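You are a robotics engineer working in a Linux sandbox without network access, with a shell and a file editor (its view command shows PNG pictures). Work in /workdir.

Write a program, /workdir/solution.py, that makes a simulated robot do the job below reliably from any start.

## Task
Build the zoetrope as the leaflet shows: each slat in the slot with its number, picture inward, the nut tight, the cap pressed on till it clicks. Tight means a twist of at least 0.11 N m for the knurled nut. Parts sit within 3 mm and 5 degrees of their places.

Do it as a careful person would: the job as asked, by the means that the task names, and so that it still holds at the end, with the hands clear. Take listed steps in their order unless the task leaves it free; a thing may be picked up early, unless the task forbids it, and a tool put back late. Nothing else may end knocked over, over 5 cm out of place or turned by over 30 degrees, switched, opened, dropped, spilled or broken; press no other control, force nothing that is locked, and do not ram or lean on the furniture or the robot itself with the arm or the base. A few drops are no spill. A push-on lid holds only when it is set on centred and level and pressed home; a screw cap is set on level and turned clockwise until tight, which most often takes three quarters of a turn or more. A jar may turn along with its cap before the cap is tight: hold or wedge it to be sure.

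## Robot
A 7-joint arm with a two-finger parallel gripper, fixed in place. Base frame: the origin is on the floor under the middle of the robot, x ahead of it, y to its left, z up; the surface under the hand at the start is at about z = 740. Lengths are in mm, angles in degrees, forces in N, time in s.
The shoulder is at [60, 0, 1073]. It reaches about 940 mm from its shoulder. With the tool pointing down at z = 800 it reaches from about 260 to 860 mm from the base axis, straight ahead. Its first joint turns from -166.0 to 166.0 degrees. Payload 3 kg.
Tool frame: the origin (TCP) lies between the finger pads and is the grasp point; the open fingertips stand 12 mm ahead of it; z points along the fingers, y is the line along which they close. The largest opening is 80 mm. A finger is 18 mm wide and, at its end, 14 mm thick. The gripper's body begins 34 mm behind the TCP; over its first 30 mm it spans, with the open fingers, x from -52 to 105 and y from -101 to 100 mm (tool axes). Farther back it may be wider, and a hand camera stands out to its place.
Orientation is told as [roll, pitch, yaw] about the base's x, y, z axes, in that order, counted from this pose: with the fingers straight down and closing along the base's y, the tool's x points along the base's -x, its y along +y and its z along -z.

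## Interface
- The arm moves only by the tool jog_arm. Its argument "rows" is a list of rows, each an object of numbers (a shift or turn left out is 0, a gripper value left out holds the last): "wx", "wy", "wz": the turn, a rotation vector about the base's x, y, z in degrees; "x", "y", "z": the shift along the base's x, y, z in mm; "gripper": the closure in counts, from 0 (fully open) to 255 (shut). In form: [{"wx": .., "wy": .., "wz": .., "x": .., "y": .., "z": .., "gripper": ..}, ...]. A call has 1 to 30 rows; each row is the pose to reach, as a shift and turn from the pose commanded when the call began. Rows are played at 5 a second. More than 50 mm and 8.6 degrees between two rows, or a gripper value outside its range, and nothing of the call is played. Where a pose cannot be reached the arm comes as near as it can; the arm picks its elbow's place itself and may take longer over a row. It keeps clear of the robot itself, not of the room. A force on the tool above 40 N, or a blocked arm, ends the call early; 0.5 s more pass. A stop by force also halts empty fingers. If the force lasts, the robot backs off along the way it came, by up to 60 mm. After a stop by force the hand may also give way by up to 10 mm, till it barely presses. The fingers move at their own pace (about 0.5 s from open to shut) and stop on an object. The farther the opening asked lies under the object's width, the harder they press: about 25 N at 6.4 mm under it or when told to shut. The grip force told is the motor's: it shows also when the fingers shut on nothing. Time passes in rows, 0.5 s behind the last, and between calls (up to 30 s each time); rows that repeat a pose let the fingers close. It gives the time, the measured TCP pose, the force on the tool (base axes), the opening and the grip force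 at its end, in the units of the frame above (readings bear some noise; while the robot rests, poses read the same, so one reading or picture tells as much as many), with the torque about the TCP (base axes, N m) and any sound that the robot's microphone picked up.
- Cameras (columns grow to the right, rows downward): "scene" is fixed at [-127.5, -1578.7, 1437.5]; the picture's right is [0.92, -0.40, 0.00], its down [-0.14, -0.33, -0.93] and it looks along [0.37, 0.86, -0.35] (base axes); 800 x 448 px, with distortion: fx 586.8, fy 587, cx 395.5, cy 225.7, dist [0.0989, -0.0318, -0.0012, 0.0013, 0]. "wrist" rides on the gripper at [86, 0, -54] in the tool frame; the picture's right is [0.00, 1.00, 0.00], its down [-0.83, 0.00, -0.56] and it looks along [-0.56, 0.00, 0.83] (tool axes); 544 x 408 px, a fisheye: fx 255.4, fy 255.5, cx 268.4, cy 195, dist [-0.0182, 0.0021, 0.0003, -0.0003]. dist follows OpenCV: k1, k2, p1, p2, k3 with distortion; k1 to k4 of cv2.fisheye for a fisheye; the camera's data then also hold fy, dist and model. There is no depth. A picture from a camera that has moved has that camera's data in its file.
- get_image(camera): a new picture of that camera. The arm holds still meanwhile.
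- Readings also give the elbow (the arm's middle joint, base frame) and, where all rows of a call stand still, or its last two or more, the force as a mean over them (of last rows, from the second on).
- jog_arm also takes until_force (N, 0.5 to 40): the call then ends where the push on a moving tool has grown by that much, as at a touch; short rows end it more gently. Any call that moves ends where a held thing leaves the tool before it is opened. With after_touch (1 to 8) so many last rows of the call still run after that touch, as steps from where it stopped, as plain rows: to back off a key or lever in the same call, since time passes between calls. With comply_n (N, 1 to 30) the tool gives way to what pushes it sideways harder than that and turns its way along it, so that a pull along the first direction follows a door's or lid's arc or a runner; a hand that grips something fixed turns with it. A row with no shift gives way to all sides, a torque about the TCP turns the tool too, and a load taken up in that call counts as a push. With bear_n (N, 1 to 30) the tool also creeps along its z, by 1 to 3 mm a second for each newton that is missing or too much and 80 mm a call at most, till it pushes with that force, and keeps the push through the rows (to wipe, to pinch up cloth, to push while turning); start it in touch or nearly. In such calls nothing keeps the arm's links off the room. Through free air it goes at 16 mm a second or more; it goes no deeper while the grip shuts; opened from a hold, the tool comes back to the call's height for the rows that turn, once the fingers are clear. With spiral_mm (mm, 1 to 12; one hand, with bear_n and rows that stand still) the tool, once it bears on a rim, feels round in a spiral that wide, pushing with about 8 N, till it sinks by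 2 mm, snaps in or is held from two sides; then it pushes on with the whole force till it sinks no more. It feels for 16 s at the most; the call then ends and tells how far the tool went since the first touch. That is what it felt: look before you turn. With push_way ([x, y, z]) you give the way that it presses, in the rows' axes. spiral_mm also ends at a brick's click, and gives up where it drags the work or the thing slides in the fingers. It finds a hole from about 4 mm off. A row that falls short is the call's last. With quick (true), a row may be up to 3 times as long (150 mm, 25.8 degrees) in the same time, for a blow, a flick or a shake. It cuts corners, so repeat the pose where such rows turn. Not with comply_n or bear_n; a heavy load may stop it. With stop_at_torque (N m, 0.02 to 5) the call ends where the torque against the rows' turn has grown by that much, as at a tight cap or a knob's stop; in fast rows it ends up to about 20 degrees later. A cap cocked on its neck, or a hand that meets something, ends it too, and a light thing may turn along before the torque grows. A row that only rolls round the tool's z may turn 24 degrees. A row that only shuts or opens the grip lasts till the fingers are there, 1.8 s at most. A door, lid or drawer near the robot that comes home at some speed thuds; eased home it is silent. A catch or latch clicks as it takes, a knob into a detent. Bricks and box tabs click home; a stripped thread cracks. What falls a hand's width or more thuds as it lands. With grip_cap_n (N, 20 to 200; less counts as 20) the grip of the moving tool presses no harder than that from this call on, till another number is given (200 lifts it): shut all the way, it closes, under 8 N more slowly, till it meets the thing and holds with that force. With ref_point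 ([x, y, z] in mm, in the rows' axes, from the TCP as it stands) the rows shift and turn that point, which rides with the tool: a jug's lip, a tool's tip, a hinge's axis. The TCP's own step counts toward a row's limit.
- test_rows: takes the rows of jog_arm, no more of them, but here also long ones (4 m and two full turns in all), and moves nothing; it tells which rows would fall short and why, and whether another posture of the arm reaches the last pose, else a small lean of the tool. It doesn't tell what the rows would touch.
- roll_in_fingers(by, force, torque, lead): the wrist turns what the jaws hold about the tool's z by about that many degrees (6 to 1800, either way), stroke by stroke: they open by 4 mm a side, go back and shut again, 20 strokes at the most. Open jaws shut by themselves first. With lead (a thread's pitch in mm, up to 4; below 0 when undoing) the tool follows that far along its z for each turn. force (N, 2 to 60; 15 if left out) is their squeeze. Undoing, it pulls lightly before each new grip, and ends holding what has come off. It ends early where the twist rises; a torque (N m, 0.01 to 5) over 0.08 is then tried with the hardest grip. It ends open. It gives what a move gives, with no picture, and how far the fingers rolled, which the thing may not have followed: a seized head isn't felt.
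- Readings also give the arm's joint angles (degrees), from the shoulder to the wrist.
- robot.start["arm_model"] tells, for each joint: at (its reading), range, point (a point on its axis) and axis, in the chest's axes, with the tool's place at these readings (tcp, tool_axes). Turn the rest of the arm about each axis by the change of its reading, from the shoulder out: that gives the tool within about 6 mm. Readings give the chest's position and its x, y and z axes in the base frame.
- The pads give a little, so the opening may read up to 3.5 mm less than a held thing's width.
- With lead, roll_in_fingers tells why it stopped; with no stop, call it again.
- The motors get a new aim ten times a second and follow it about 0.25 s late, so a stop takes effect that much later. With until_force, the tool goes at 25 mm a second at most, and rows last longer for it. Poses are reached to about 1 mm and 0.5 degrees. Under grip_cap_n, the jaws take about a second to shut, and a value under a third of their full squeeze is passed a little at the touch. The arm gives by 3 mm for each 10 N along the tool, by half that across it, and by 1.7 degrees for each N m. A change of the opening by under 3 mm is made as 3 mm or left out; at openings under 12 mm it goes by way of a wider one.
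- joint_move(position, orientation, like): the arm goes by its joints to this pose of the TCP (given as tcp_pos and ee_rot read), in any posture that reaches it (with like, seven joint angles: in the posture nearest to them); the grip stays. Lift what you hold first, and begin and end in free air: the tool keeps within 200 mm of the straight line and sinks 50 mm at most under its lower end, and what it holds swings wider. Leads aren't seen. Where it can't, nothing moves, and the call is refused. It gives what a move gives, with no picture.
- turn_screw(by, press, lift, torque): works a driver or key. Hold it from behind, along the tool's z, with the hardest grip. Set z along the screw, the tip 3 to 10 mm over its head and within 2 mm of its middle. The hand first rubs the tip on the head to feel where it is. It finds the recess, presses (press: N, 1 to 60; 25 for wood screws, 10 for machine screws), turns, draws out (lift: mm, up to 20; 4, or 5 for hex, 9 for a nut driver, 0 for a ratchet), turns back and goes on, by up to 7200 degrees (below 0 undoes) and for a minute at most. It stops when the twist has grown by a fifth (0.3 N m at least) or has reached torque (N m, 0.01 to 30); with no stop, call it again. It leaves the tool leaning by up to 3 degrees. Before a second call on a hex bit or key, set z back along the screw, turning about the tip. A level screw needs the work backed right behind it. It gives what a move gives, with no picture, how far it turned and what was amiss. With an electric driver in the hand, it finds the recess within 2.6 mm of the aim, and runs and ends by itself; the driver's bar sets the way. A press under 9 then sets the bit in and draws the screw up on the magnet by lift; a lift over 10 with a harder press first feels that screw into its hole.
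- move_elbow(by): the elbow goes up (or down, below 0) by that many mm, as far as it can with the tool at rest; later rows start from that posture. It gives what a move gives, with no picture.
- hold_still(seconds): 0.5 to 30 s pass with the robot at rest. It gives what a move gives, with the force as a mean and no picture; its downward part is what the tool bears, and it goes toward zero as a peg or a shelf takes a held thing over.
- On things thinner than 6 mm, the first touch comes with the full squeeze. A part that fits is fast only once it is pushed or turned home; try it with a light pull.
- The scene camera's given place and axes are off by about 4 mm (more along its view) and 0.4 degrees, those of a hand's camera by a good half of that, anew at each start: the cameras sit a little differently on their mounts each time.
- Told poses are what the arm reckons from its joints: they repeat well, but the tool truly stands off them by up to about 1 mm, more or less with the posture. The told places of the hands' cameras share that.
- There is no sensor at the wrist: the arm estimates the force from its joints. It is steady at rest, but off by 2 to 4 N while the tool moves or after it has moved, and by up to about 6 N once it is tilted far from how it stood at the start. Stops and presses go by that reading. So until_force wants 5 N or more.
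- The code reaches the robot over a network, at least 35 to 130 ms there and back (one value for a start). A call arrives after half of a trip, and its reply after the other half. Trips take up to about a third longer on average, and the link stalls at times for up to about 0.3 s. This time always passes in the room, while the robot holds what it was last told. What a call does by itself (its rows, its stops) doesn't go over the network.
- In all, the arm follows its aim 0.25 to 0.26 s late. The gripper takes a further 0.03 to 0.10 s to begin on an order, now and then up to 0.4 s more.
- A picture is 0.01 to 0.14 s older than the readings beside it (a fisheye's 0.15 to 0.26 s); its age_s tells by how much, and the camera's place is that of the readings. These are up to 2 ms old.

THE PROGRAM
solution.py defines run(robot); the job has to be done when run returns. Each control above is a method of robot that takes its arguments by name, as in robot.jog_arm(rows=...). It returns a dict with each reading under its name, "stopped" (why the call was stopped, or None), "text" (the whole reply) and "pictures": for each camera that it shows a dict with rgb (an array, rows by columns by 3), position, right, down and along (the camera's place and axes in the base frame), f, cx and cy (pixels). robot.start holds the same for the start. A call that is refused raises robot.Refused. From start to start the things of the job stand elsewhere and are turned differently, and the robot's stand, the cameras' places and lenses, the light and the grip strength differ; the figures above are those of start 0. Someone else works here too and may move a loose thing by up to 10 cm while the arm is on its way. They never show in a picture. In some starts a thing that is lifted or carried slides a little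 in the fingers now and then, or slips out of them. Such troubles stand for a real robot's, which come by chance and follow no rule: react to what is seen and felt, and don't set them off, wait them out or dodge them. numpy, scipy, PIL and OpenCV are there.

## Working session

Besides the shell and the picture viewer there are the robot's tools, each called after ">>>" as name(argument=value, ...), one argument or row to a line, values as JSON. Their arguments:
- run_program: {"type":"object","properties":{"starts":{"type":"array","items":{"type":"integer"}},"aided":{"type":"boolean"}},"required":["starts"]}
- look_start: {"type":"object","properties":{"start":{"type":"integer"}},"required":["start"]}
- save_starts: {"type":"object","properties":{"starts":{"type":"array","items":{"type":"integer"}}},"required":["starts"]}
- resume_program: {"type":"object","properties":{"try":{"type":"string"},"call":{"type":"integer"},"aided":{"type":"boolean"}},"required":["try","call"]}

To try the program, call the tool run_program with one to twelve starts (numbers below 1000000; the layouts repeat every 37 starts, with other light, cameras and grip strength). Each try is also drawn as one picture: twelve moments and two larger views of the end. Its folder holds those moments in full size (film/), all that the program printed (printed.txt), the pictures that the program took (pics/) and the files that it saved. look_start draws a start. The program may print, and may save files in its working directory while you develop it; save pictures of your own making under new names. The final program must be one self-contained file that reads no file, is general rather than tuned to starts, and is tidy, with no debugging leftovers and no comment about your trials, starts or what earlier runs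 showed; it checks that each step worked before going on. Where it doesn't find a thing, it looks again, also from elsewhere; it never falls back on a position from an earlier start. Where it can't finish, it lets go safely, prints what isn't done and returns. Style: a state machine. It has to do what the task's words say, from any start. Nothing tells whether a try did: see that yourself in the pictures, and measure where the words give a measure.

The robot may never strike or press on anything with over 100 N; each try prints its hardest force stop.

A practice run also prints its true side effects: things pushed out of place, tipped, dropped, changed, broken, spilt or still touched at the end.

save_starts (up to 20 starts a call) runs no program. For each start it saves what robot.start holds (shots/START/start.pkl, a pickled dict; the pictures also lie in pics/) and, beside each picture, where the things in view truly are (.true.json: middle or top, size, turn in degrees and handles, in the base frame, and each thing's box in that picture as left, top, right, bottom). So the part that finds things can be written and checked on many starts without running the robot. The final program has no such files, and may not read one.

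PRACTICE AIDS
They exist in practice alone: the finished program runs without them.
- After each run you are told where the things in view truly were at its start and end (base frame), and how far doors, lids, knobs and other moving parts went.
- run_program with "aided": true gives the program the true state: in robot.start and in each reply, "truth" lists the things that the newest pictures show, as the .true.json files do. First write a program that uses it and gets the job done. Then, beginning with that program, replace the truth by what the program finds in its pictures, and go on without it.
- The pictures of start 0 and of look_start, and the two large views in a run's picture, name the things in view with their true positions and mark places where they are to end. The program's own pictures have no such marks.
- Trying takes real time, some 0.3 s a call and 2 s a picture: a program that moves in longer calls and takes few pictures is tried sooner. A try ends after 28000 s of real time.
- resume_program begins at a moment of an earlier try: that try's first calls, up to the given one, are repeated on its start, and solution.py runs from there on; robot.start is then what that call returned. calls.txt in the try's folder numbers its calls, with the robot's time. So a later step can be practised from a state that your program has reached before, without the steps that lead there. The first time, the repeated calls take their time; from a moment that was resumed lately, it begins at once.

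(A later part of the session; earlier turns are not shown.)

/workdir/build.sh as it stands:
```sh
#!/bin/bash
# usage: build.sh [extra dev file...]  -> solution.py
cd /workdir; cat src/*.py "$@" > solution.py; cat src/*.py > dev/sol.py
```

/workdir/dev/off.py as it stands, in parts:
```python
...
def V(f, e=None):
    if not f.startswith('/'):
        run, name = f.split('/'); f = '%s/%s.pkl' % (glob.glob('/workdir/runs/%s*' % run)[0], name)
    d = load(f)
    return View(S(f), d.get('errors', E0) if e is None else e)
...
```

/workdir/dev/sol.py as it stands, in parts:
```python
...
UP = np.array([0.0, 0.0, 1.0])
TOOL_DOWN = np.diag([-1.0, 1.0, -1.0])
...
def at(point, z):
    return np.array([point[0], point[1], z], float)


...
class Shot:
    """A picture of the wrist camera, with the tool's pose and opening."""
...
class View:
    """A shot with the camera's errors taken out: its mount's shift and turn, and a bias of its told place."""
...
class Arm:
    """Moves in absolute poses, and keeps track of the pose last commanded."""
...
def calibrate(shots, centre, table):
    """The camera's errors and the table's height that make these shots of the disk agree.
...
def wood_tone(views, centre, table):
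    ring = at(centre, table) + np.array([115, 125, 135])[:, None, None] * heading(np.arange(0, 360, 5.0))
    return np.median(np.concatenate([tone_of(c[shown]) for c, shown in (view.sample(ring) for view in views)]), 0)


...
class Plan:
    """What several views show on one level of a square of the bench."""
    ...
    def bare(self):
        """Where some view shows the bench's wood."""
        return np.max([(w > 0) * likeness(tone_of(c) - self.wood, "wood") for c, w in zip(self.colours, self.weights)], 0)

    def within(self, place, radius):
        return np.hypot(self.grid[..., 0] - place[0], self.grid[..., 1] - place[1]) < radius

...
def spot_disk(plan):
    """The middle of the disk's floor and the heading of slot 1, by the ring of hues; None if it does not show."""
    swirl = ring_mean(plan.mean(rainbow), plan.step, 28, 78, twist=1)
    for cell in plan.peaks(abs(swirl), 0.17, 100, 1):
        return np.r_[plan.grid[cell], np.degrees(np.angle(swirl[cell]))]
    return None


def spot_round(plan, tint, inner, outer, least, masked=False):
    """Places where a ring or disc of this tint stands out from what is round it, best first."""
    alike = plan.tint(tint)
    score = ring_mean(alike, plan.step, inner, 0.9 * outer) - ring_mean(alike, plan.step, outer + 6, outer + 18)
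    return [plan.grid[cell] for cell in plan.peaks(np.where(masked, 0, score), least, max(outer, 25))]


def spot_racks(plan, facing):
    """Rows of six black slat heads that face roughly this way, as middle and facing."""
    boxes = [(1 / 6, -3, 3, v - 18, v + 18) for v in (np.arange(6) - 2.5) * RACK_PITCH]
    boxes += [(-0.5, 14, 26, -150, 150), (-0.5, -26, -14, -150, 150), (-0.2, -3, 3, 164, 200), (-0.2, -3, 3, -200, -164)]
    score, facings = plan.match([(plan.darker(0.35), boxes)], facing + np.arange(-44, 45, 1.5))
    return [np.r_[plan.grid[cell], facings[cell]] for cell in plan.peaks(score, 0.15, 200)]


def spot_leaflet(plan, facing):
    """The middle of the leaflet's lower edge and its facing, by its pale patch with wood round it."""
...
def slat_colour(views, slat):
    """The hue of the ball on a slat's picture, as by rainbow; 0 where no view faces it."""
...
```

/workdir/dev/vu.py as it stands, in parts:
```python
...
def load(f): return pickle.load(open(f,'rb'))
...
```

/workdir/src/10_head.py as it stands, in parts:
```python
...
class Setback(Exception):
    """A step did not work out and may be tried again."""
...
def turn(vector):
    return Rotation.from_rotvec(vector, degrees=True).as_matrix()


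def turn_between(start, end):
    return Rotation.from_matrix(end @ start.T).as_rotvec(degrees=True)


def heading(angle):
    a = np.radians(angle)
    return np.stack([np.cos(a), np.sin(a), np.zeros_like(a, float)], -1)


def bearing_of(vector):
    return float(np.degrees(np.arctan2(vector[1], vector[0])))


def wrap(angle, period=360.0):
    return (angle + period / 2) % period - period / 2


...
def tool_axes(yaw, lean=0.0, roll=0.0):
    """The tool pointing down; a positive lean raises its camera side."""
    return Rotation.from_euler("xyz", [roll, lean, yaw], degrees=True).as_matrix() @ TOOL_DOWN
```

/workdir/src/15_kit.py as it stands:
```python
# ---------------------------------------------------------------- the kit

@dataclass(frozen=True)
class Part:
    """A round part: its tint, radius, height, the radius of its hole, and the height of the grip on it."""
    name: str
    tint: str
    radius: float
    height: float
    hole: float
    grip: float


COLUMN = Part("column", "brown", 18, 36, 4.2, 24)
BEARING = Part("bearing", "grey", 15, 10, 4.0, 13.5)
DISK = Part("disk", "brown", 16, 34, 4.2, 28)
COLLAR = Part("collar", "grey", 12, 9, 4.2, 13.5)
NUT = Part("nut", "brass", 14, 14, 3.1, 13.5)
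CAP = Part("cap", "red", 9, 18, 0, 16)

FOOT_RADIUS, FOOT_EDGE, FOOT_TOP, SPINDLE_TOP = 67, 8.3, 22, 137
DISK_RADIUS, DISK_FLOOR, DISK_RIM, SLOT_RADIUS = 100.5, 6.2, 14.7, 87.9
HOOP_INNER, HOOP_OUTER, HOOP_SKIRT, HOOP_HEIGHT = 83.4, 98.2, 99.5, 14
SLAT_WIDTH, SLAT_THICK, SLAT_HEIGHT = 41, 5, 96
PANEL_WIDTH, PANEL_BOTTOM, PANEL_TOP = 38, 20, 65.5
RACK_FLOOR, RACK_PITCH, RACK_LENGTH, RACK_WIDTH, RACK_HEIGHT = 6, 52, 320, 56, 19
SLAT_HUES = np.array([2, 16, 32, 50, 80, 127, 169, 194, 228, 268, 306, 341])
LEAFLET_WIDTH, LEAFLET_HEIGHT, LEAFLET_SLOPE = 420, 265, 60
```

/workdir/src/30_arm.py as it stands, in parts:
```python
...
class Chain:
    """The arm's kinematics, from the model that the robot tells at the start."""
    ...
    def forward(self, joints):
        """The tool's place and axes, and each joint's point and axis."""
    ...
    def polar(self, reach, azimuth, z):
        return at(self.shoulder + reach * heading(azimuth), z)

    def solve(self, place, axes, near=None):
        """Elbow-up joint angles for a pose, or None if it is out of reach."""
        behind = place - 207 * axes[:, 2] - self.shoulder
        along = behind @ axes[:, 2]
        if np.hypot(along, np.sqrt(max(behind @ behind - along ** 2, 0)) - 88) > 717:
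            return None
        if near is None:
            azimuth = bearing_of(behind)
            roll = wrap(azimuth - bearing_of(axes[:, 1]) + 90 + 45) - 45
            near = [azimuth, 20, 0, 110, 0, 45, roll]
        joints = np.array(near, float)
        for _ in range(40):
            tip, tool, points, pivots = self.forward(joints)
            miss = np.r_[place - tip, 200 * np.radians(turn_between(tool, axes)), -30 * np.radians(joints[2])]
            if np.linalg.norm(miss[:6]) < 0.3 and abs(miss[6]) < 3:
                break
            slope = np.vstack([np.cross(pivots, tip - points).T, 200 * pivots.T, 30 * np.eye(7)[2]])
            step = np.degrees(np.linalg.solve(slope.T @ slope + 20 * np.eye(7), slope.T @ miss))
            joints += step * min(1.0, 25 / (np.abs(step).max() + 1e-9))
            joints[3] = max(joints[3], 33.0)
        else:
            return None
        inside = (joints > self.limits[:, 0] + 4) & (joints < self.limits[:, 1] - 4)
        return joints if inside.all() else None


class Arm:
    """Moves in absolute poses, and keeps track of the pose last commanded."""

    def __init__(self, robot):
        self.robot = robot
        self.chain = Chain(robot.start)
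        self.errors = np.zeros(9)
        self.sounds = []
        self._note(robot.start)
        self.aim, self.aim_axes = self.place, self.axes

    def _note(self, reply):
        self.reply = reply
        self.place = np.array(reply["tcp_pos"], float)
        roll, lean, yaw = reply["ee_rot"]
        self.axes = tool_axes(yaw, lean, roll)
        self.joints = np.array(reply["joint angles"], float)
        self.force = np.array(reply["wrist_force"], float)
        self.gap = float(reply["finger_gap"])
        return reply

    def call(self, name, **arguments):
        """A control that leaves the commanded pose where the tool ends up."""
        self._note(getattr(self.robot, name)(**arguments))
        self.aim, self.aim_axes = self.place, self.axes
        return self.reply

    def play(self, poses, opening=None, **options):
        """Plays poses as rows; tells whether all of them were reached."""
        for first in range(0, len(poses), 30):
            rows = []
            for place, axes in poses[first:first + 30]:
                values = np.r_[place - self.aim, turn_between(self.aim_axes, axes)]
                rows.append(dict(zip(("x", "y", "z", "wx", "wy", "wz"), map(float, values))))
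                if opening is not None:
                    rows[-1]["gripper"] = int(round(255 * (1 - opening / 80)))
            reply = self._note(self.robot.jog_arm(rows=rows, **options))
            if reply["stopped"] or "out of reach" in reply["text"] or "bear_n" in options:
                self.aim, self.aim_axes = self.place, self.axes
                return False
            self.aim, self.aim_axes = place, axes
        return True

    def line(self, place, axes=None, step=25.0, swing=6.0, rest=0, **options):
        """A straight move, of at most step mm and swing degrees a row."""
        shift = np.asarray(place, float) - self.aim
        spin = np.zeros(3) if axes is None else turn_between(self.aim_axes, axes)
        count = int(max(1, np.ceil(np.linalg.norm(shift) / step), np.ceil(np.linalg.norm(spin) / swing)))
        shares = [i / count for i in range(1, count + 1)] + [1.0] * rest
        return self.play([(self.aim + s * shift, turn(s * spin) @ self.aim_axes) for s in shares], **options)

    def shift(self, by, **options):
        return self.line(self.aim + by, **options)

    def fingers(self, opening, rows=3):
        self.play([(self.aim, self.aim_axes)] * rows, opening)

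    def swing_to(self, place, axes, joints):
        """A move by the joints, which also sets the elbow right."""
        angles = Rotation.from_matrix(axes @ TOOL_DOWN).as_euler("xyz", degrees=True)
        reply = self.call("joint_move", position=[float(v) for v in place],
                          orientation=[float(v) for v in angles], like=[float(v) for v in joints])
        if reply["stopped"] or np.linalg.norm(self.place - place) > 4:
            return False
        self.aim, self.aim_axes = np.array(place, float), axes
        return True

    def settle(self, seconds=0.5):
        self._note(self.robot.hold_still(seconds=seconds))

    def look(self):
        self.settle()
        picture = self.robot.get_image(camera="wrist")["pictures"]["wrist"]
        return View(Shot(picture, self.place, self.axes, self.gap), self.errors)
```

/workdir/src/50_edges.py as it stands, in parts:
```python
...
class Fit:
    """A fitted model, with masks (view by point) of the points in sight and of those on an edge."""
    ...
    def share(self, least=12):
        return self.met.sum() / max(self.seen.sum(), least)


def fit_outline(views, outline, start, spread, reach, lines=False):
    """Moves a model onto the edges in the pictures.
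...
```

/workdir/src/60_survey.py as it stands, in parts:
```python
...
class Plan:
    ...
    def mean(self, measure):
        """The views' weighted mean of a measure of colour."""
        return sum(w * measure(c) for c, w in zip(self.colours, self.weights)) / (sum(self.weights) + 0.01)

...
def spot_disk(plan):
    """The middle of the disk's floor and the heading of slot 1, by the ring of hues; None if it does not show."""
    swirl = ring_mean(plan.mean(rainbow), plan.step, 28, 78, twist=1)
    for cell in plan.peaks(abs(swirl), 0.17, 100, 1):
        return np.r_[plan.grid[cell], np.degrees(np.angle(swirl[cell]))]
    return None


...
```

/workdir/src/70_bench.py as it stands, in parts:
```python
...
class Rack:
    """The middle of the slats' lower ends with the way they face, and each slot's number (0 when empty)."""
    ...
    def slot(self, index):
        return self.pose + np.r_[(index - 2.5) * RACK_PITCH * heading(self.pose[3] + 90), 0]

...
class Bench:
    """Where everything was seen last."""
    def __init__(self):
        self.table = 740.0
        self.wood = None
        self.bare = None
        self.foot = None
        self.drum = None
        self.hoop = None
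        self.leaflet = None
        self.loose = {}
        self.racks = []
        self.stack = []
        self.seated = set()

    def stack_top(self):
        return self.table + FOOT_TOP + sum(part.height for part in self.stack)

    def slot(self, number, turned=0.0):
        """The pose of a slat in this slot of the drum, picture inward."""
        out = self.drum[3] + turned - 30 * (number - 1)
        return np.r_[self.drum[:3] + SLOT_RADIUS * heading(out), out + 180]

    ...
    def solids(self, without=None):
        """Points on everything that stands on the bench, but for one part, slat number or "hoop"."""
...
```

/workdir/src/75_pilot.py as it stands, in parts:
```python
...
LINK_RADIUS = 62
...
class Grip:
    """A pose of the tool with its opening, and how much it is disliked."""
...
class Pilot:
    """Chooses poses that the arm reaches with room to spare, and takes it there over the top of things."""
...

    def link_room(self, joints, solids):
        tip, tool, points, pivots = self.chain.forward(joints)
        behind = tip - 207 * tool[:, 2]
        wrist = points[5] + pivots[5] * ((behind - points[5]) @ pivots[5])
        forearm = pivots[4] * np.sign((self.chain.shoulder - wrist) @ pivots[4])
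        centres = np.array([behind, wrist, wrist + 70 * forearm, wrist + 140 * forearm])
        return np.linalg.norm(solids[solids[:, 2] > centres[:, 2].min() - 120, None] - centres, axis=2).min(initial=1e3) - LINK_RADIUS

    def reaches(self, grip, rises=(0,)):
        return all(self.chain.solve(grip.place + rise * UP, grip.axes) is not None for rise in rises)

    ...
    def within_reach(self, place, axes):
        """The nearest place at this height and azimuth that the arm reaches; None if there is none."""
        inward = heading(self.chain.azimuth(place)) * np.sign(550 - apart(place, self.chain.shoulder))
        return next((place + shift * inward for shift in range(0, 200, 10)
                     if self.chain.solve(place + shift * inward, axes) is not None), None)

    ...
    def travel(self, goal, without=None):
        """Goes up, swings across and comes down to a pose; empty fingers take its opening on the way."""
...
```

```bash
cd /workdir && python3 - <<'E'
s=open('src/75_pilot.py').read()
a=s.index('    def link_room'); b=s.index('    def reaches')
s=s[:a]+'''    def link_room(self, joints, solids):
        tip, tool, points, _ = self.chain.forward(joints)
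        centres = np.r_[[tip - 207 * tool[:, 2]], np.linspace(points[5], points[3], 6)[:3]]
        near = solids[solids[:, 2] > centres[:, 2].min() - 120]
        return np.linalg.norm(near[:, None] - centres, axis=2).min(initial=1e3) - LINK_RADIUS

'''+s[b:]
open('src/75_pilot.py','w').write(s)
s=open('src/30_arm.py').read()
s=s.replace('''        inside = (joints > self.limits[:, 0] + 4) & (joints < self.limits[:, 1] - 4)
''','''        margin = np.array([4, 4, 4, 1, 4, 4, 5])
        inside = (joints > self.limits[:, 0] + margin) & (joints < self.limits[:, 1] - margin)
''')
a=s.index('class Arm')
s=s[:a]+'''class Arm:
    """Moves in absolute poses, and keeps track of the pose last commanded."""

    def __init__(self, robot):
        self.robot = robot
        self.chain = Chain(robot.start)
        self.errors = np.zeros(9)
        self._note(robot.start)
        self.aim, self.aim_axes = self.place, self.axes

    def _note(self, reply):
        self.reply = reply
        self.place = np.array(reply["tcp_pos"], float)
        roll, lean, yaw = reply["ee_rot"]
        self.axes = tool_axes(yaw, lean, roll)
        self.joints = np.array(reply["joint angles"], float)
        self.force = np.array(reply["wrist_force"], float)
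        self.moment = np.array(reply["moment"], float)
        self.gap = float(reply["finger_gap"])
        return reply

    def _ask(self, control, **arguments):
        try:
            return self._note(getattr(self.robot, control)(**arguments))
        except self.robot.Refused as refusal:
            raise Setback(f"{control} was refused: {refusal}") from refusal

    def call(self, control, **arguments):
        """A control that leaves the commanded pose where the tool ends up."""
        self._ask(control, **arguments)
        self.aim, self.aim_axes = self.place, self.axes
        return self.reply

    def play(self, poses, opening=None, **options):
        """Plays poses as rows; tells whether all of them were reached."""
        for first in range(0, len(poses), 30):
            rows = []
            for place, axes in poses[first:first + 30]:
                values = np.r_[place - self.aim, turn_between(self.aim_axes, axes)]
                rows.append(dict(zip(("x", "y", "z", "wx", "wy", "wz"), map(float, values))))
                if opening is not None:
                    rows[-1]["gripper"] = int(round(255 * (1 - opening / 80)))
            reply = self._ask("jog_arm", rows=rows, **options)
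            if reply["stopped"] or "out of reach" in reply["text"] or "bear_n" in options:
                self.aim, self.aim_axes = self.place, self.axes
                return False
            self.aim, self.aim_axes = place, axes
        return True

    def follow(self, poses, opening=None):
        """Plays poses through which nothing should be in the way."""
        if not self.play(poses, opening):
            raise Setback(f"a move ended early: {self.reply['stopped'] or 'out of reach'}")

    def rows_to(self, place, axes=None, step=25.0, swing=6.0, rest=0):
        """A straight way, of at most step mm and swing degrees a row, with rows of rest at its end."""
        shift = np.asarray(place, float) - self.aim
        spin = np.zeros(3) if axes is None else turn_between(self.aim_axes, axes)
        count = int(max(1, np.ceil(np.linalg.norm(shift) / step), np.ceil(np.linalg.norm(spin) / swing)))
        shares = [i / count for i in range(1, count + 1)] + [1.0] * rest
        return [(self.aim + s * shift, turn(s * spin) @ self.aim_axes) for s in shares]

    def line(self, place, axes=None, opening=None, **pace):
        self.follow(self.rows_to(place, axes, **pace), opening)

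    def lift(self, by, **pace):
        self.line(self.aim + by * UP, **pace)

    def touch_down(self, z, force, step=2.0):
        """Lowers the tool towards a height; tells whether it met something on the way."""
        return not self.play(self.rows_to(at(self.aim, z), step=step), until_force=force)

    def fingers(self, opening, rows=3):
        self.play([(self.aim, self.aim_axes)] * rows, opening)

    def swing_to(self, place, axes, joints):
        """A move by the joints, which also sets the elbow right."""
        angles = Rotation.from_matrix(axes @ TOOL_DOWN).as_euler("xyz", degrees=True)
        reply = self.call("joint_move", position=[float(v) for v in place],
                          orientation=[float(v) for v in angles], like=[float(v) for v in joints])
        if reply["stopped"] or np.linalg.norm(self.place - place) > 6:
            raise Setback(f"a swing ended early: {reply['stopped'] or 'out of reach'}")
        self.aim, self.aim_axes = np.array(place, float), axes

    def settle(self, seconds=0.5):
        self._ask("hold_still", seconds=seconds)

    def look(self):
        self.settle()
        picture = self.robot.get_image(camera="wrist")["pictures"]["wrist"]
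        return View(Shot(picture, self.place, self.axes, self.gap), self.errors)


'''
open('src/30_arm.py','w').write(s)
E
cat > src/78_scout.py <<'E'
# ---------------------------------------------------------------- looking for things

# Turn from the azimuth, height above the bench, lean, and shift outward and to the left.
CALIBRATION_POSES = [(-90, 250, 0, 0, 0), (-90, 165, 0, 30, -30), (0, 165, 0, 0, 50), (0, 190, 25, 75, -40),
                     (90, 165, 0, -30, -30), (90, 250, 0, 0, 60), (180, 165, 0, 0, 0), (90, 190, 22, 0, 60)]


class Scout:
    """Takes pictures, and enters what they show in the bench's model."""

    def __init__(self, arm, bench, pilot):
        self.arm, self.bench, self.pilot = arm, bench, pilot

    def look_from(self, place, axes):
        place = self.pilot.within_reach(place, axes)
        if place is None:
            raise Setback("a place to look from is out of reach")
        self.pilot.travel(Grip(place, axes, 80))
        return self.arm.look()

    def plan(self, views, centre, height, half, step):
        return Plan(views, centre, self.bench.table + height, half, step, self.bench.wood)

    def sweep(self, reach, azimuths, lean):
        chain = self.arm.chain
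        if abs(azimuths[-1] - self.arm.joints[0]) < abs(azimuths[0] - self.arm.joints[0]):
            azimuths = azimuths[::-1]
        return [self.look_from(chain.polar(reach, a, self.bench.table + 320), tool_axes(a, lean)) for a in azimuths]

    def calibrate_on_disk(self):
        bench = self.bench
        azimuth, shots = self.arm.chain.azimuth(bench.drum[:3]), []
        for spin, height, lean, out, left in CALIBRATION_POSES:
            place = at(bench.drum, bench.table + height) + out * heading(azimuth) + left * heading(azimuth + 90)
            shots.append(self.look_from(place, tool_axes(azimuth + spin, lean)).shot)
        errors, table, left_over = calibrate(shots, bench.drum, bench.table)
        if left_over > 0.5:
            raise Setback("the pictures of the disk do not agree")
        self.arm.errors, bench.table = errors, table
        return [View(shot, errors) for shot in shots]

    def survey(self, shift):
        """Looks over the whole bench, sets the camera right, and finds the kit."""
        arm, bench = self.arm, self.bench
        views = self.sweep(400, np.arange(-105, 106, 35) + shift, 0)
        bench.drum = spot_disk(self.plan(views, arm.chain.shoulder, DISK_FLOOR, 850, 4))
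        if bench.drum is None:
            raise Setback("the disk does not show")
        bench.wood = wood_tone(views, bench.drum, bench.table)
        near = self.calibrate_on_disk()
        views = [View(view.shot, arm.errors) for view in views]
        if not (self.find_drum(near, 30) and self.find_foot(views, arm.chain.shoulder, 850)):
            raise Setback("the disk or the foot does not show")
        views += self.sweep(660, arm.chain.azimuth(bench.foot) + np.arange(-66, 67, 22) + shift / 2, 20)
        self.chart(views + near)

    def chart(self, views):
        bench = self.bench
        if not (self.find_foot(views, bench.foot, 110) and self.find_hoop(views, bench.foot, 700)):
            raise Setback("the foot or the hoop does not show")
        facing = bearing_of(bench.hoop - bench.drum[:3]) + 90
        facing += 180 * (heading(facing) @ (self.arm.chain.shoulder - bench.foot) < 0)
        low = self.plan(views, bench.foot, 2, 800, 4)
        bench.leaflet = spot_leaflet(low, facing)
        bench.bare = low.grid, cv2.distanceTransform((cv2.medianBlur(low.bare(), 5) > 0.5).astype(np.uint8),
                                                    cv2.DIST_L2, 5) * low.step
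        if bench.leaflet is None or not self.find_racks(views, facing):
            raise Setback("the leaflet or a rack does not show")
        for part in (COLUMN, BEARING, COLLAR, NUT, CAP):
            self.find_part(part, views, bench.foot, 750, least=0.25)

    def find_drum(self, views, half):
        """Finds the disk within this distance of where it was."""
        bench = self.bench
        guess = spot_disk(Plan(views, bench.drum, bench.drum[2], half + 80, 2.0))
        if guess is None:
            return False
        guess[2] = (bench.stack_level(DISK) if DISK in bench.stack else bench.table) + DISK_FLOOR
        fit = fit_outline(views, drum_outline, guess, [10, 10, 0.01, 10], 7, lines=True)
        if fit.share(30) > 0.5:
            bench.drum = fit.x
        return fit.share(30) > 0.5

    def find_foot(self, views, centre, half):
        plan = self.plan(views, centre, FOOT_EDGE, half + FOOT_RADIUS, 3)
        for guess in spot_round(plan, "green", 0, FOOT_RADIUS, 0.4):
            fit = fit_outline(views, foot_outline, guess, [10, 10, 0.01], 7)
            if fit.share(30) > 0.4:
                self.bench.foot = fit.x
                return True
        return False

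    def find_hoop(self, views, centre, half):
        plan = self.plan(views, centre, HOOP_HEIGHT, half + HOOP_SKIRT, 3)
        for guess in spot_round(plan, "red", HOOP_INNER, HOOP_SKIRT + 8, 0.3):
            fit = fit_outline(views, hoop_outline, [*guess, 0, 0], [10, 10, 0.01, 0.01, 0.01], 7)
            if fit.share(40) > 0.3:
                self.bench.hoop = fit.x[:3]
                return True
        return False

    def find_racks(self, views, facing):
        """Finds both racks, and numbers their slats by the hues of the balls."""
        bench = self.bench
        fits = [fit_outline(views, partial(rack_outline, range(6)), np.r_[at(guess, bench.table + RACK_FLOOR), guess[3]],
                            [8, 8, 0.01, 3], 5)
                for guess in spot_racks(self.plan(views, bench.foot, RACK_FLOOR + SLAT_HEIGHT - 5, 600, 3), facing)]
        racks = [Rack(fit.x, []) for fit in sorted(fits, key=Fit.share)[-2:]]
        colours = np.array([slat_colour(views, rack.slot(index)) for rack in racks for index in range(6)])
        if len(colours) < 12 or abs(colours).min() < 0.08:
            return False
        off = abs(wrap(np.degrees(np.angle(colours))[:, None] - SLAT_HUES))
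        slats, numbers = linear_sum_assignment(off ** 2)
        if off[slats, numbers].max() > 25:
            return False
        bench.racks = [Rack(rack.pose, [int(n) + 1 for n in row]) for rack, row in zip(racks, numbers.reshape(2, 6))]
        return True

    def find_part(self, part, views, centre, half, least=0.5):
        """Finds a small part that stands on the bench, by its tint and then by its outline."""
        bench = self.bench
        plan = self.plan(views, centre, part.height - 4, half + 2 * part.radius, 3 if half > 200 else 1.5)
        masked = plan.within(bench.drum, DISK_RADIUS * (DISK not in bench.stack))
        masked |= plan.within(bench.hoop, HOOP_SKIRT + 4) & ~plan.within(bench.hoop, HOOP_INNER - 4)
        fits = [fit_outline(views, partial(part_outline, part), [*at(guess, bench.table + part.height), 0, 0],
                            [10, 10, 0.01, 0.01, 0.01], 5)
                for guess in spot_round(plan, part.tint, part.hole, part.radius, 0.2, masked)]
        best = max(fits, key=Fit.share, default=None)
        self.fits = fits
        if best is None or best.share() < least:
            return False
        bench.loose[part] = best.x[:3]
        return True


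E
python3 - <<'E'
s=open('/workdir/src/70_bench.py').read()
s=s.replace("self.wood = None","self.wood = np.zeros(3)")
s=s.replace('''    def stack_top(self):
        return self.table + FOOT_TOP + sum(part.height for part in self.stack)
''','''    def stack_level(self, part):
        """The height at which a part's underside rests on the spindle."""
        return self.table + FOOT_TOP + sum(below.height for below in PARTS[:PARTS.index(part)])
''')
open('/workdir/src/70_bench.py','w').write(s)
k=open('/workdir/src/15_kit.py').read()
k=k.replace('''0, 16)
''','''0, 16)
PARTS = (COLUMN, BEARING, DISK, COLLAR, NUT, CAP)
''')
open('/workdir/src/15_kit.py','w').write(k)
E
./build.sh; cd dev; python3 - <<'E'
from off import *
v=V('030/s5h'); 
for n in ['030/s5h','030/all','022/k3','023/a']:
    v=V(n); g=spot_disk(Plan([v],(462,12),813.7,120,2.0)); print(g)
    for a in (0,-15,15): f=fit_outline([v],drum_outline,g+[0,0,0,a],[10,10,.01,10],7,True); print('  ',a,f.x,f.share())
ch=Chain(load('/workdir/shots/0/start.pkl'))
for z in (755,850,880,920,960,1020,1060):
    r=[r for r in range(200,900,5) if ch.solve(ch.polar(r,0,z),tool_axes(0)) is not None]; print(z,r[0],r[-1])
E
```

```text
[464.    12.   813.7  167.91]
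   0 [466.22  12.01 813.7  165.72] 0.14393939393939395
   -15 [462.27  13.17 813.7  149.6 ] 0.9015151515151515
   15 [462.27  13.17 813.7  179.6 ] 0.9015151515151515
[464.    12.   813.7  162.44]
   0 [466.53  12.47 813.7  161.9 ] 0.14393939393939395
   -15 [461.81  12.85 813.7  146.33] 0.9696969696969697
   15 [461.81  12.85 813.7  176.33] 0.9696969696969697
[460.    18.   813.7  -36.24]
   0 [463.61  19.32 813.7  -34.07] 0.12121212121212122
   -15 [462.38  12.71 813.7  -58.26] 0.9090909090909091
   15 [462.38  12.71 813.7  -28.26] 0.9090909090909091
[460.    18.   813.7  -36.21]
   0 [463.61  19.39 813.7  -34.05] 0.12121212121212122
   -15 [462.36  12.76 813.7  -58.26] 0.9090909090909091
   15 [462.36  12.76 813.7  -28.26] 0.9090909090909091
755 280 795
850 310 800
880 310 800
920 300 800
960 290 795
1020 245 785
1060 200 775
```

```bash
cd /workdir && python3 - <<'E'
s=open('src/60_survey.py').read()
s=s.replace("np.degrees(np.angle(swirl[cell]))]","np.degrees(np.angle(swirl[cell])) + np.mean(30 * np.arange(12) - SLAT_HUES)]")
open('src/60_survey.py','w').write(s)
E
cat > dev/rec.py <<'E'

# ---- dev only
import pickle, time, traceback
np.set_printoptions(precision=1, suppress=True, linewidth=200)
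class Rec:
    count = 0; truth = []; calls = 0
_look = Arm.look
def _rec_look(self):
    self.settle()
    o = self.robot.get_image(camera="wrist")
    Rec.truth = o.get('truth', [])
    pic = o['pictures']['wrist']
    pickle.dump(dict(pic=pic, p=self.place, R=self.axes, gap=self.gap, errors=self.errors, truth=Rec.truth), open('p%03d.pkl' % Rec.count, 'wb'))
    Rec.count += 1
    return View(Shot(pic, self.place, self.axes, self.gap), self.errors)
Arm.look = _rec_look
E
cat > dev/y1.py <<'E'
def run(robot):
    arm = Arm(robot); bench = Bench(); pilot = Pilot(arm, bench); scout = Scout(arm, bench, pilot)
    try:
        scout.survey(0)
    except Setback as e:
        print('SETBACK', e)
    print('E', arm.errors.round(2), round(bench.table, 2), 't', arm.reply['t'], 'cpu', time.process_time(), [p.name for p in bench.loose])
E
./build.sh dev/rec.py dev/y1.py
```

```text
(no output)
```

>>> run_program(
  starts=[0,16,24],
  aided=true,
)

```text
start 0: the program ran to its end; ended at 93 s after 80 calls; force stops 0; side effects: none; picture: runs/033_start0/film.png
truly, at the start (base frame, mm): iron foot middle [463.0, 12.0, 809.0], turned 15.0 degrees; wooden column middle [498.0, 369.0, 758.0], turned -89.0 degrees; thrust bearing middle [677.0, 202.0, 745.0], turned 76.0 degrees; slotted drum disk middle [396.0, 229.0, 757.0], turned -88.0 degrees; nylon collar middle [635.0, -464.0, 744.0], turned -85.0 degrees; picture slat middle [554.0, -214.0, 794.0], turned -84.0 degrees; picture slat middle [565.0, 363.0, 794.0], turned -90.0 degrees; picture slat middle [564.0, -317.0, 794.0], turned -84.0 degrees; picture slat middle [565.0, 259.0, 794.0], turned -90.0 degrees; picture slat middle [565.0, 155.0, 794.0], turned -90.0 degrees; picture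 slat middle [575.0, -421.0, 794.0], turned -84.0 degrees; picture slat middle [565.0, 415.0, 794.0], turned -90.0 degrees; picture slat middle [559.0, -266.0, 794.0], turned -84.0 degrees; picture slat middle [565.0, 207.0, 794.0], turned -90.0 degrees; picture slat middle [570.0, -369.0, 794.0], turned -84.0 degrees; picture slat middle [565.0, 311.0, 794.0], turned -90.0 degrees
truly, at the end (base frame, mm): iron foot middle [463.0, 12.0, 809.0], turned 15.0 degrees; wooden column middle [498.0, 369.0, 758.0], turned -89.0 degrees; slotted drum disk middle [396.0, 229.0, 757.0], turned -88.0 degrees; nylon collar middle [635.0, -464.0, 744.0], turned -85.0 degrees; picture slat middle [554.0, -214.0, 794.0], turned -84.0 degrees; picture slat middle [565.0, 363.0, 794.0], turned -90.0 degrees; picture slat middle [564.0, -317.0, 794.0], turned -84.0 degrees; picture slat middle [565.0, 259.0, 794.0], turned -90.0 degrees; picture slat middle [565.0, 155.0, 794.0], turned -90.0 degrees; picture slat middle [575.0, -421.0, 794.0], turned -84.0 degrees; picture slat middle [565.0, 415.0, 794.0], turned -90.0 degrees; picture slat middle [559.0, -266.0, 794.0], turned -84.0 degrees; picture slat middle [565.0, 207.0, 794.0], turned -90.0 degrees; picture slat middle [570.0, -369.0, 794.0], turned -84.0 degrees; picture slat middle [565.0, 311.0, 794.0], turned -90.0 degrees; picture slat middle [548.0, -162.0, 794.0], turned -84.0 degrees
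E [ 2.2 -0.2 -2.2 -0.3 -0.2  0.2 -0.7  0.   0. ] 739.45 t 92.4 cpu 27.093320367 ['column', 'bearing', 'collar', 'nut', 'cap']

start 16: the program ran to its end; ended at 85 s after 78 calls; force stops 0; side effects: none; picture: runs/033_start16/film.png
truly, at the start (base frame, mm): iron foot middle [375.0, -71.0, 809.0], turned -120.0 degrees; wooden column middle [601.0, 341.0, 758.0], turned -117.0 degrees; thrust bearing middle [425.0, 327.0, 745.0], turned 10.0 degrees; slotted drum disk middle [374.0, 167.0, 757.0], turned 176.0 degrees; nylon collar middle [772.0, -437.0, 744.0], turned 106.0 degrees; picture slat middle [563.0, -315.0, 794.0], turned -91.0 degrees; picture slat middle [596.0, 211.0, 794.0], turned -90.0 degrees; picture slat middle [561.0, -419.0, 794.0], turned -91.0 degrees; picture slat middle [596.0, 107.0, 794.0], turned -90.0 degrees; picture slat middle [596.0, 3.0, 794.0], turned -90.0 degrees; picture slat middle [559.0, -523.0, 794.0], turned -91.0 degrees; picture slat middle [596.0, 263.0, 794.0], turned -90.0 degrees; picture slat middle [562.0, -367.0, 794.0], turned -91.0 degrees; picture slat middle [596.0, 55.0, 794.0], turned -90.0 degrees; picture slat middle [560.0, -471.0, 794.0], turned -91.0 degrees; picture slat middle [596.0, 159.0, 794.0], turned -90.0 degrees
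truly, at the end (base frame, mm): iron foot middle [375.0, -71.0, 809.0], turned -120.0 degrees; wooden column middle [601.0, 341.0, 758.0], turned -117.0 degrees; slotted drum disk middle [374.0, 167.0, 757.0], turned 176.0 degrees; nylon collar middle [772.0, -437.0, 744.0], turned 106.0 degrees; picture slat middle [563.0, -315.0, 794.0], turned -91.0 degrees; picture slat middle [596.0, 211.0, 794.0], turned -90.0 degrees; picture slat middle [561.0, -419.0, 794.0], turned -91.0 degrees; picture slat middle [596.0, 107.0, 794.0], turned -90.0 degrees; picture slat middle [596.0, 3.0, 794.0], turned -90.0 degrees; picture slat middle [559.0, -523.0, 794.0], turned -91.0 degrees; picture slat middle [596.0, 263.0, 794.0], turned -90.0 degrees; picture slat middle [562.0, -367.0, 794.0], turned -91.0 degrees; picture slat middle [596.0, 55.0, 794.0], turned -90.0 degrees; picture slat middle [560.0, -471.0, 794.0], turned -91.0 degrees; picture slat middle [596.0, 159.0, 794.0], turned -90.0 degrees; picture slat middle [564.0, -263.0, 794.0], turned -91.0 degrees
E [-0.1  0.4 -2.3 -0.1 -0.1  0.2  0.5  0.4  0. ] 739.79 t 84.8 cpu 27.155024884 ['column', 'bearing', 'collar', 'nut', 'cap']

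start 24: the program ran to its end; ended at 98 s after 80 calls; force stops 0; side effects: none; picture: runs/033_start24/film.png
truly, at the start (base frame, mm): iron foot middle [644.0, -103.0, 809.0], turned 83.0 degrees; wooden column middle [869.0, 351.0, 758.0], turned 1.0 degrees; thrust bearing middle [608.0, 298.0, 745.0], turned 89.0 degrees; slotted drum disk middle [544.0, 139.0, 757.0], turned 7.0 degrees; nylon collar middle [621.0, -550.0, 744.0], turned -57.0 degrees; picture slat middle [739.0, -276.0, 794.0], turned -89.0 degrees; picture slat middle [723.0, 227.0, 794.0], turned -86.0 degrees; picture slat middle [740.0, -380.0, 794.0], turned -89.0 degrees; picture slat middle [729.0, 123.0, 794.0], turned -86.0 degrees; picture slat middle [736.0, 19.0, 794.0], turned -86.0 degrees; picture slat middle [741.0, -484.0, 794.0], turned -89.0 degrees; picture slat middle [720.0, 279.0, 794.0], turned -86.0 degrees; picture slat middle [740.0, -328.0, 794.0], turned -89.0 degrees; picture slat middle [733.0, 71.0, 794.0], turned -86.0 degrees; picture slat middle [741.0, -432.0, 794.0], turned -89.0 degrees; picture slat middle [726.0, 175.0, 794.0], turned -86.0 degrees
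truly, at the end (base frame, mm): iron foot middle [644.0, -103.0, 809.0], turned 83.0 degrees; wooden column middle [869.0, 351.0, 758.0], turned 1.0 degrees; slotted drum disk middle [544.0, 139.0, 757.0], turned 7.0 degrees; nylon collar middle [621.0, -550.0, 744.0], turned -57.0 degrees; picture slat middle [739.0, -276.0, 794.0], turned -89.0 degrees; picture slat middle [723.0, 227.0, 794.0], turned -86.0 degrees; picture slat middle [740.0, -380.0, 794.0], turned -89.0 degrees; picture slat middle [729.0, 123.0, 794.0], turned -86.0 degrees; picture slat middle [736.0, 19.0, 794.0], turned -86.0 degrees; picture slat middle [741.0, -484.0, 794.0], turned -89.0 degrees; picture slat middle [720.0, 279.0, 794.0], turned -86.0 degrees; picture slat middle [740.0, -328.0, 794.0], turned -89.0 degrees; picture slat middle [733.0, 71.0, 794.0], turned -86.0 degrees; picture slat middle [741.0, -432.0, 794.0], turned -89.0 degrees; picture slat middle [726.0, 175.0, 794.0], turned -86.0 degrees; picture slat middle [738.0, -224.0, 794.0], turned -89.0 degrees
E [ 0.8  0.7 -5.2 -0.1  0.1 -0.1 -0.  -0.7  0. ] 739.53 t 97.9 cpu 27.690153099 ['column', 'bearing', 'collar', 'cap']
```

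```bash
cd /workdir/dev; cat >> off.py <<'E'
def P(run, i, e=None):
    """run like '033_start0'; picture i"""
    d = load('/workdir/runs/%s/p%03d.pkl' % (run, i))
    v = View(Shot(d['pic'], np.array(d['p']), d['R'], d['gap']), d['errors'] if e is None else e); v.truth = d['truth']
    return v
class FakeRobot:
    def __init__(self, s): self.start = load('/workdir/shots/%d/start.pkl' % (s % 37))
def offline(run, table=739.5):
    """Survey replayed from the pictures of a run."""
    s = int(run.split('start')[1])
    arm = Arm(FakeRobot(s)); bench = Bench(); pilot = Pilot(arm, bench); scout = Scout(arm, bench, pilot)
    arm.errors = load('/workdir/runs/%s/p015.pkl' % run)['errors']; bench.table = table
    vs = [P(run, i, arm.errors) for i in range(22)]
    bench.drum = spot_disk(scout.plan(vs[:7], arm.chain.shoulder, DISK_FLOOR, 850, 4)); bench.wood = wood_tone(vs[:7], bench.drum, table)
    scout.find_drum(vs[7:15], 30); scout.find_foot(vs[:7], arm.chain.shoulder, 850)
    return arm, bench, pilot, scout, vs
def truths(vs):
    t = {}
    for v in vs:
        for x in v.truth: t.setdefault(x['name'], {})[tuple(x['centre'])] = x
    return t
E
cat > t8.py <<'E'
from off import *
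for run in sys.argv[1:]:
    arm,bench,pilot,scout,vs=offline(run); t0=time.time(); scout.chart(vs); print(run,'chart %.1f'%(time.time()-t0))
    t=truths(vs); print(list(t))
    def tr(n): return np.array([c for k in t if n in k for c in t[k]])
    print(' foot',bench.foot,tr('foot'),'drum',bench.drum,tr('disk'),'hoop',bench.hoop,tr('rim'),'leaf',bench.leaflet)
    for r in bench.racks: print(' ',r.pose,r.numbers,np.array([np.linalg.norm(tr('slat')[:,:2]-r.slot(i)[:2],axis=1).min() for i in range(6)]))
    for p in (COLUMN,BEARING,COLLAR,NUT,CAP):
        scout.find_part(p,vs,bench.foot,750,.25); print(' ',p.name,tr(p.name),[(f.x[:2].round(1).tolist(),round(float(f.share()),2)) for f in scout.fits])
E
python3 t8.py 033_start0 033_start16 033_start24
```

```text
033_start0 chart 20.0
['iron foot', 'wooden column', 'thrust bearing', 'slotted drum disk', 'nylon collar', 'picture slat']
 foot [462.48  12.59 747.8 ] [[463.  12. 809.]] drum [396.59 229.36 745.69   1.53] [[396. 229. 757.]] hoop [ 383.72 -223.12  753.5 ] [] leaf [690.48 -99.41 741.5  190.37]
  [ 561.18 -291.9   745.5   185.91] [12, 1, 8, 3, 10, 6] [51.78  0.91  0.5   0.78  0.92  0.47]
  [564.44 284.85 745.49 179.95] [7, 2, 11, 4, 9, 5] [0.48 0.52 0.56 0.6  0.64 0.68]
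  column [[498. 369. 758.]] [([497.2, 368.6], 0.38), ([983.1, -313.5], 0.04), ([987.4, -80.5], 0.05), ([896.8, -18.5], 0.08)]
  bearing [[677. 202. 745.]] [([676.1, 202.1], 0.45), ([632.8, -463.8], 0.13), ([666.8, 95.8], 0.07), ([736.5, -291.8], 0.07)]
  collar [[ 635. -464.  744.]] [([678.1, 203.0], 0.18), ([634.1, -464.2], 0.34), ([665.1, 99.3], 0.09), ([736.4, -295.0], 0.08)]
  nut [] [([401.2, -427.5], 0.34)]
  cap [] [([366.4, -539.5], 0.34), ([1029.0, -300.2], 0.06), ([995.4, -280.1], 0.06), ([831.3, -67.3], 0.09)]
033_start16 chart 24.1
['iron foot', 'wooden column', 'slotted drum disk', 'picture slat', 'rim hoop', 'nylon collar', 'thrust bearing']
 foot [375.14 -71.61 747.8 ] [[375. -71. 809.]] drum [373.6  166.61 745.71 -93.6 ] [[374. 167. 757.]] hoop [ 347.1  -355.39  753.5 ] [[ 347. -355.  747.]] leaf [707.14 -79.61 741.5  177.09]
  [ 561.26 -392.86  745.49  178.94] [12, 1, 8, 3, 10, 6] [0.36 0.33 0.3  0.27 0.25 0.23]
  [595.3  133.1  745.48 180.03] [7, 2, 11, 4, 9, 5] [0.79 0.76 0.73 0.7  0.67 0.64]
  column [[601. 341. 758.]] [([600.3, 339.9], 0.5), ([976.4, -216.5], 0.07), ([917.6, -355.9], 0.09)]
  bearing [[425. 327. 745.]] [([424.0, 326.3], 0.64), ([769.9, -437.1], 0.24), ([731.9, 119.4], 0.12), ([706.0, -274.3], 0.09)]
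  collar [[ 772. -437.  744.]] [([424.1, 327.0], 0.19), ([770.6, -436.8], 0.6), ([728.7, 121.9], 0.09), ([704.6, -277.3], 0.1)]
  nut [] [([595.9, -592.7], 0.42), ([969.9, -223.6], 0.07), ([742.4, -692.8], 0.12), ([697.1, -692.9], 0.14)]
  cap [] [([468.4, -629.4], 0.37), ([960.1, -378.2], 0.07), ([946.6, -355.6], 0.15), ([751.2, -217.4], 0.12)]
033_start24 chart 24.4
['iron foot', 'wooden column', 'slotted drum disk', 'picture slat', 'rim hoop', 'thrust bearing', 'nylon collar']
 foot [ 645.2  -104.37  747.81] [[ 644. -103.  809.]] drum [544.6  139.14 745.69  96.65] [[544. 139. 757.]] hoop [ 584.22 -362.4   753.5 ] [[ 584. -361.  747.]] leaf [841.2  -88.37 741.5  182.52]
  [ 739.87 -355.26  745.5   180.67] [12, 1, 8, 3, 10, 6] [1.32 1.26 1.33 1.27 1.27 1.31]
  [728.89 148.82 745.5  183.54] [7, 2, 11, 4, 9, 5] [0.95 1.11 1.3  1.5  0.71 0.92]
  column [[869. 351. 758.]] [([871.0, 350.3], 0.36), ([849.3, 335.3], 0.13), ([949.2, -15.8], 0.07)]
  bearing [[608. 298. 745.]] [([608.8, 298.0], 0.61), ([621.4, -552.2], 0.21), ([862.8, -249.3], 0.11), ([859.8, -187.1], 0.09)]
  collar [[ 621. -550.  744.]] [([609.6, 299.4], 0.19), ([621.2, -552.0], 0.39), ([859.3, -241.1], 0.11), ([857.8, -194.3], 0.09)]
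  nut [] [([844.1, -396.8], 0.23), ([897.0, -248.7], 0.12)]
  cap [] [([536.7, -191.6], 0.45), ([1081.5, 6.0], 0.1), ([920.4, -231.5], 0.07), ([980.9, 37.9], 0.07)]
```

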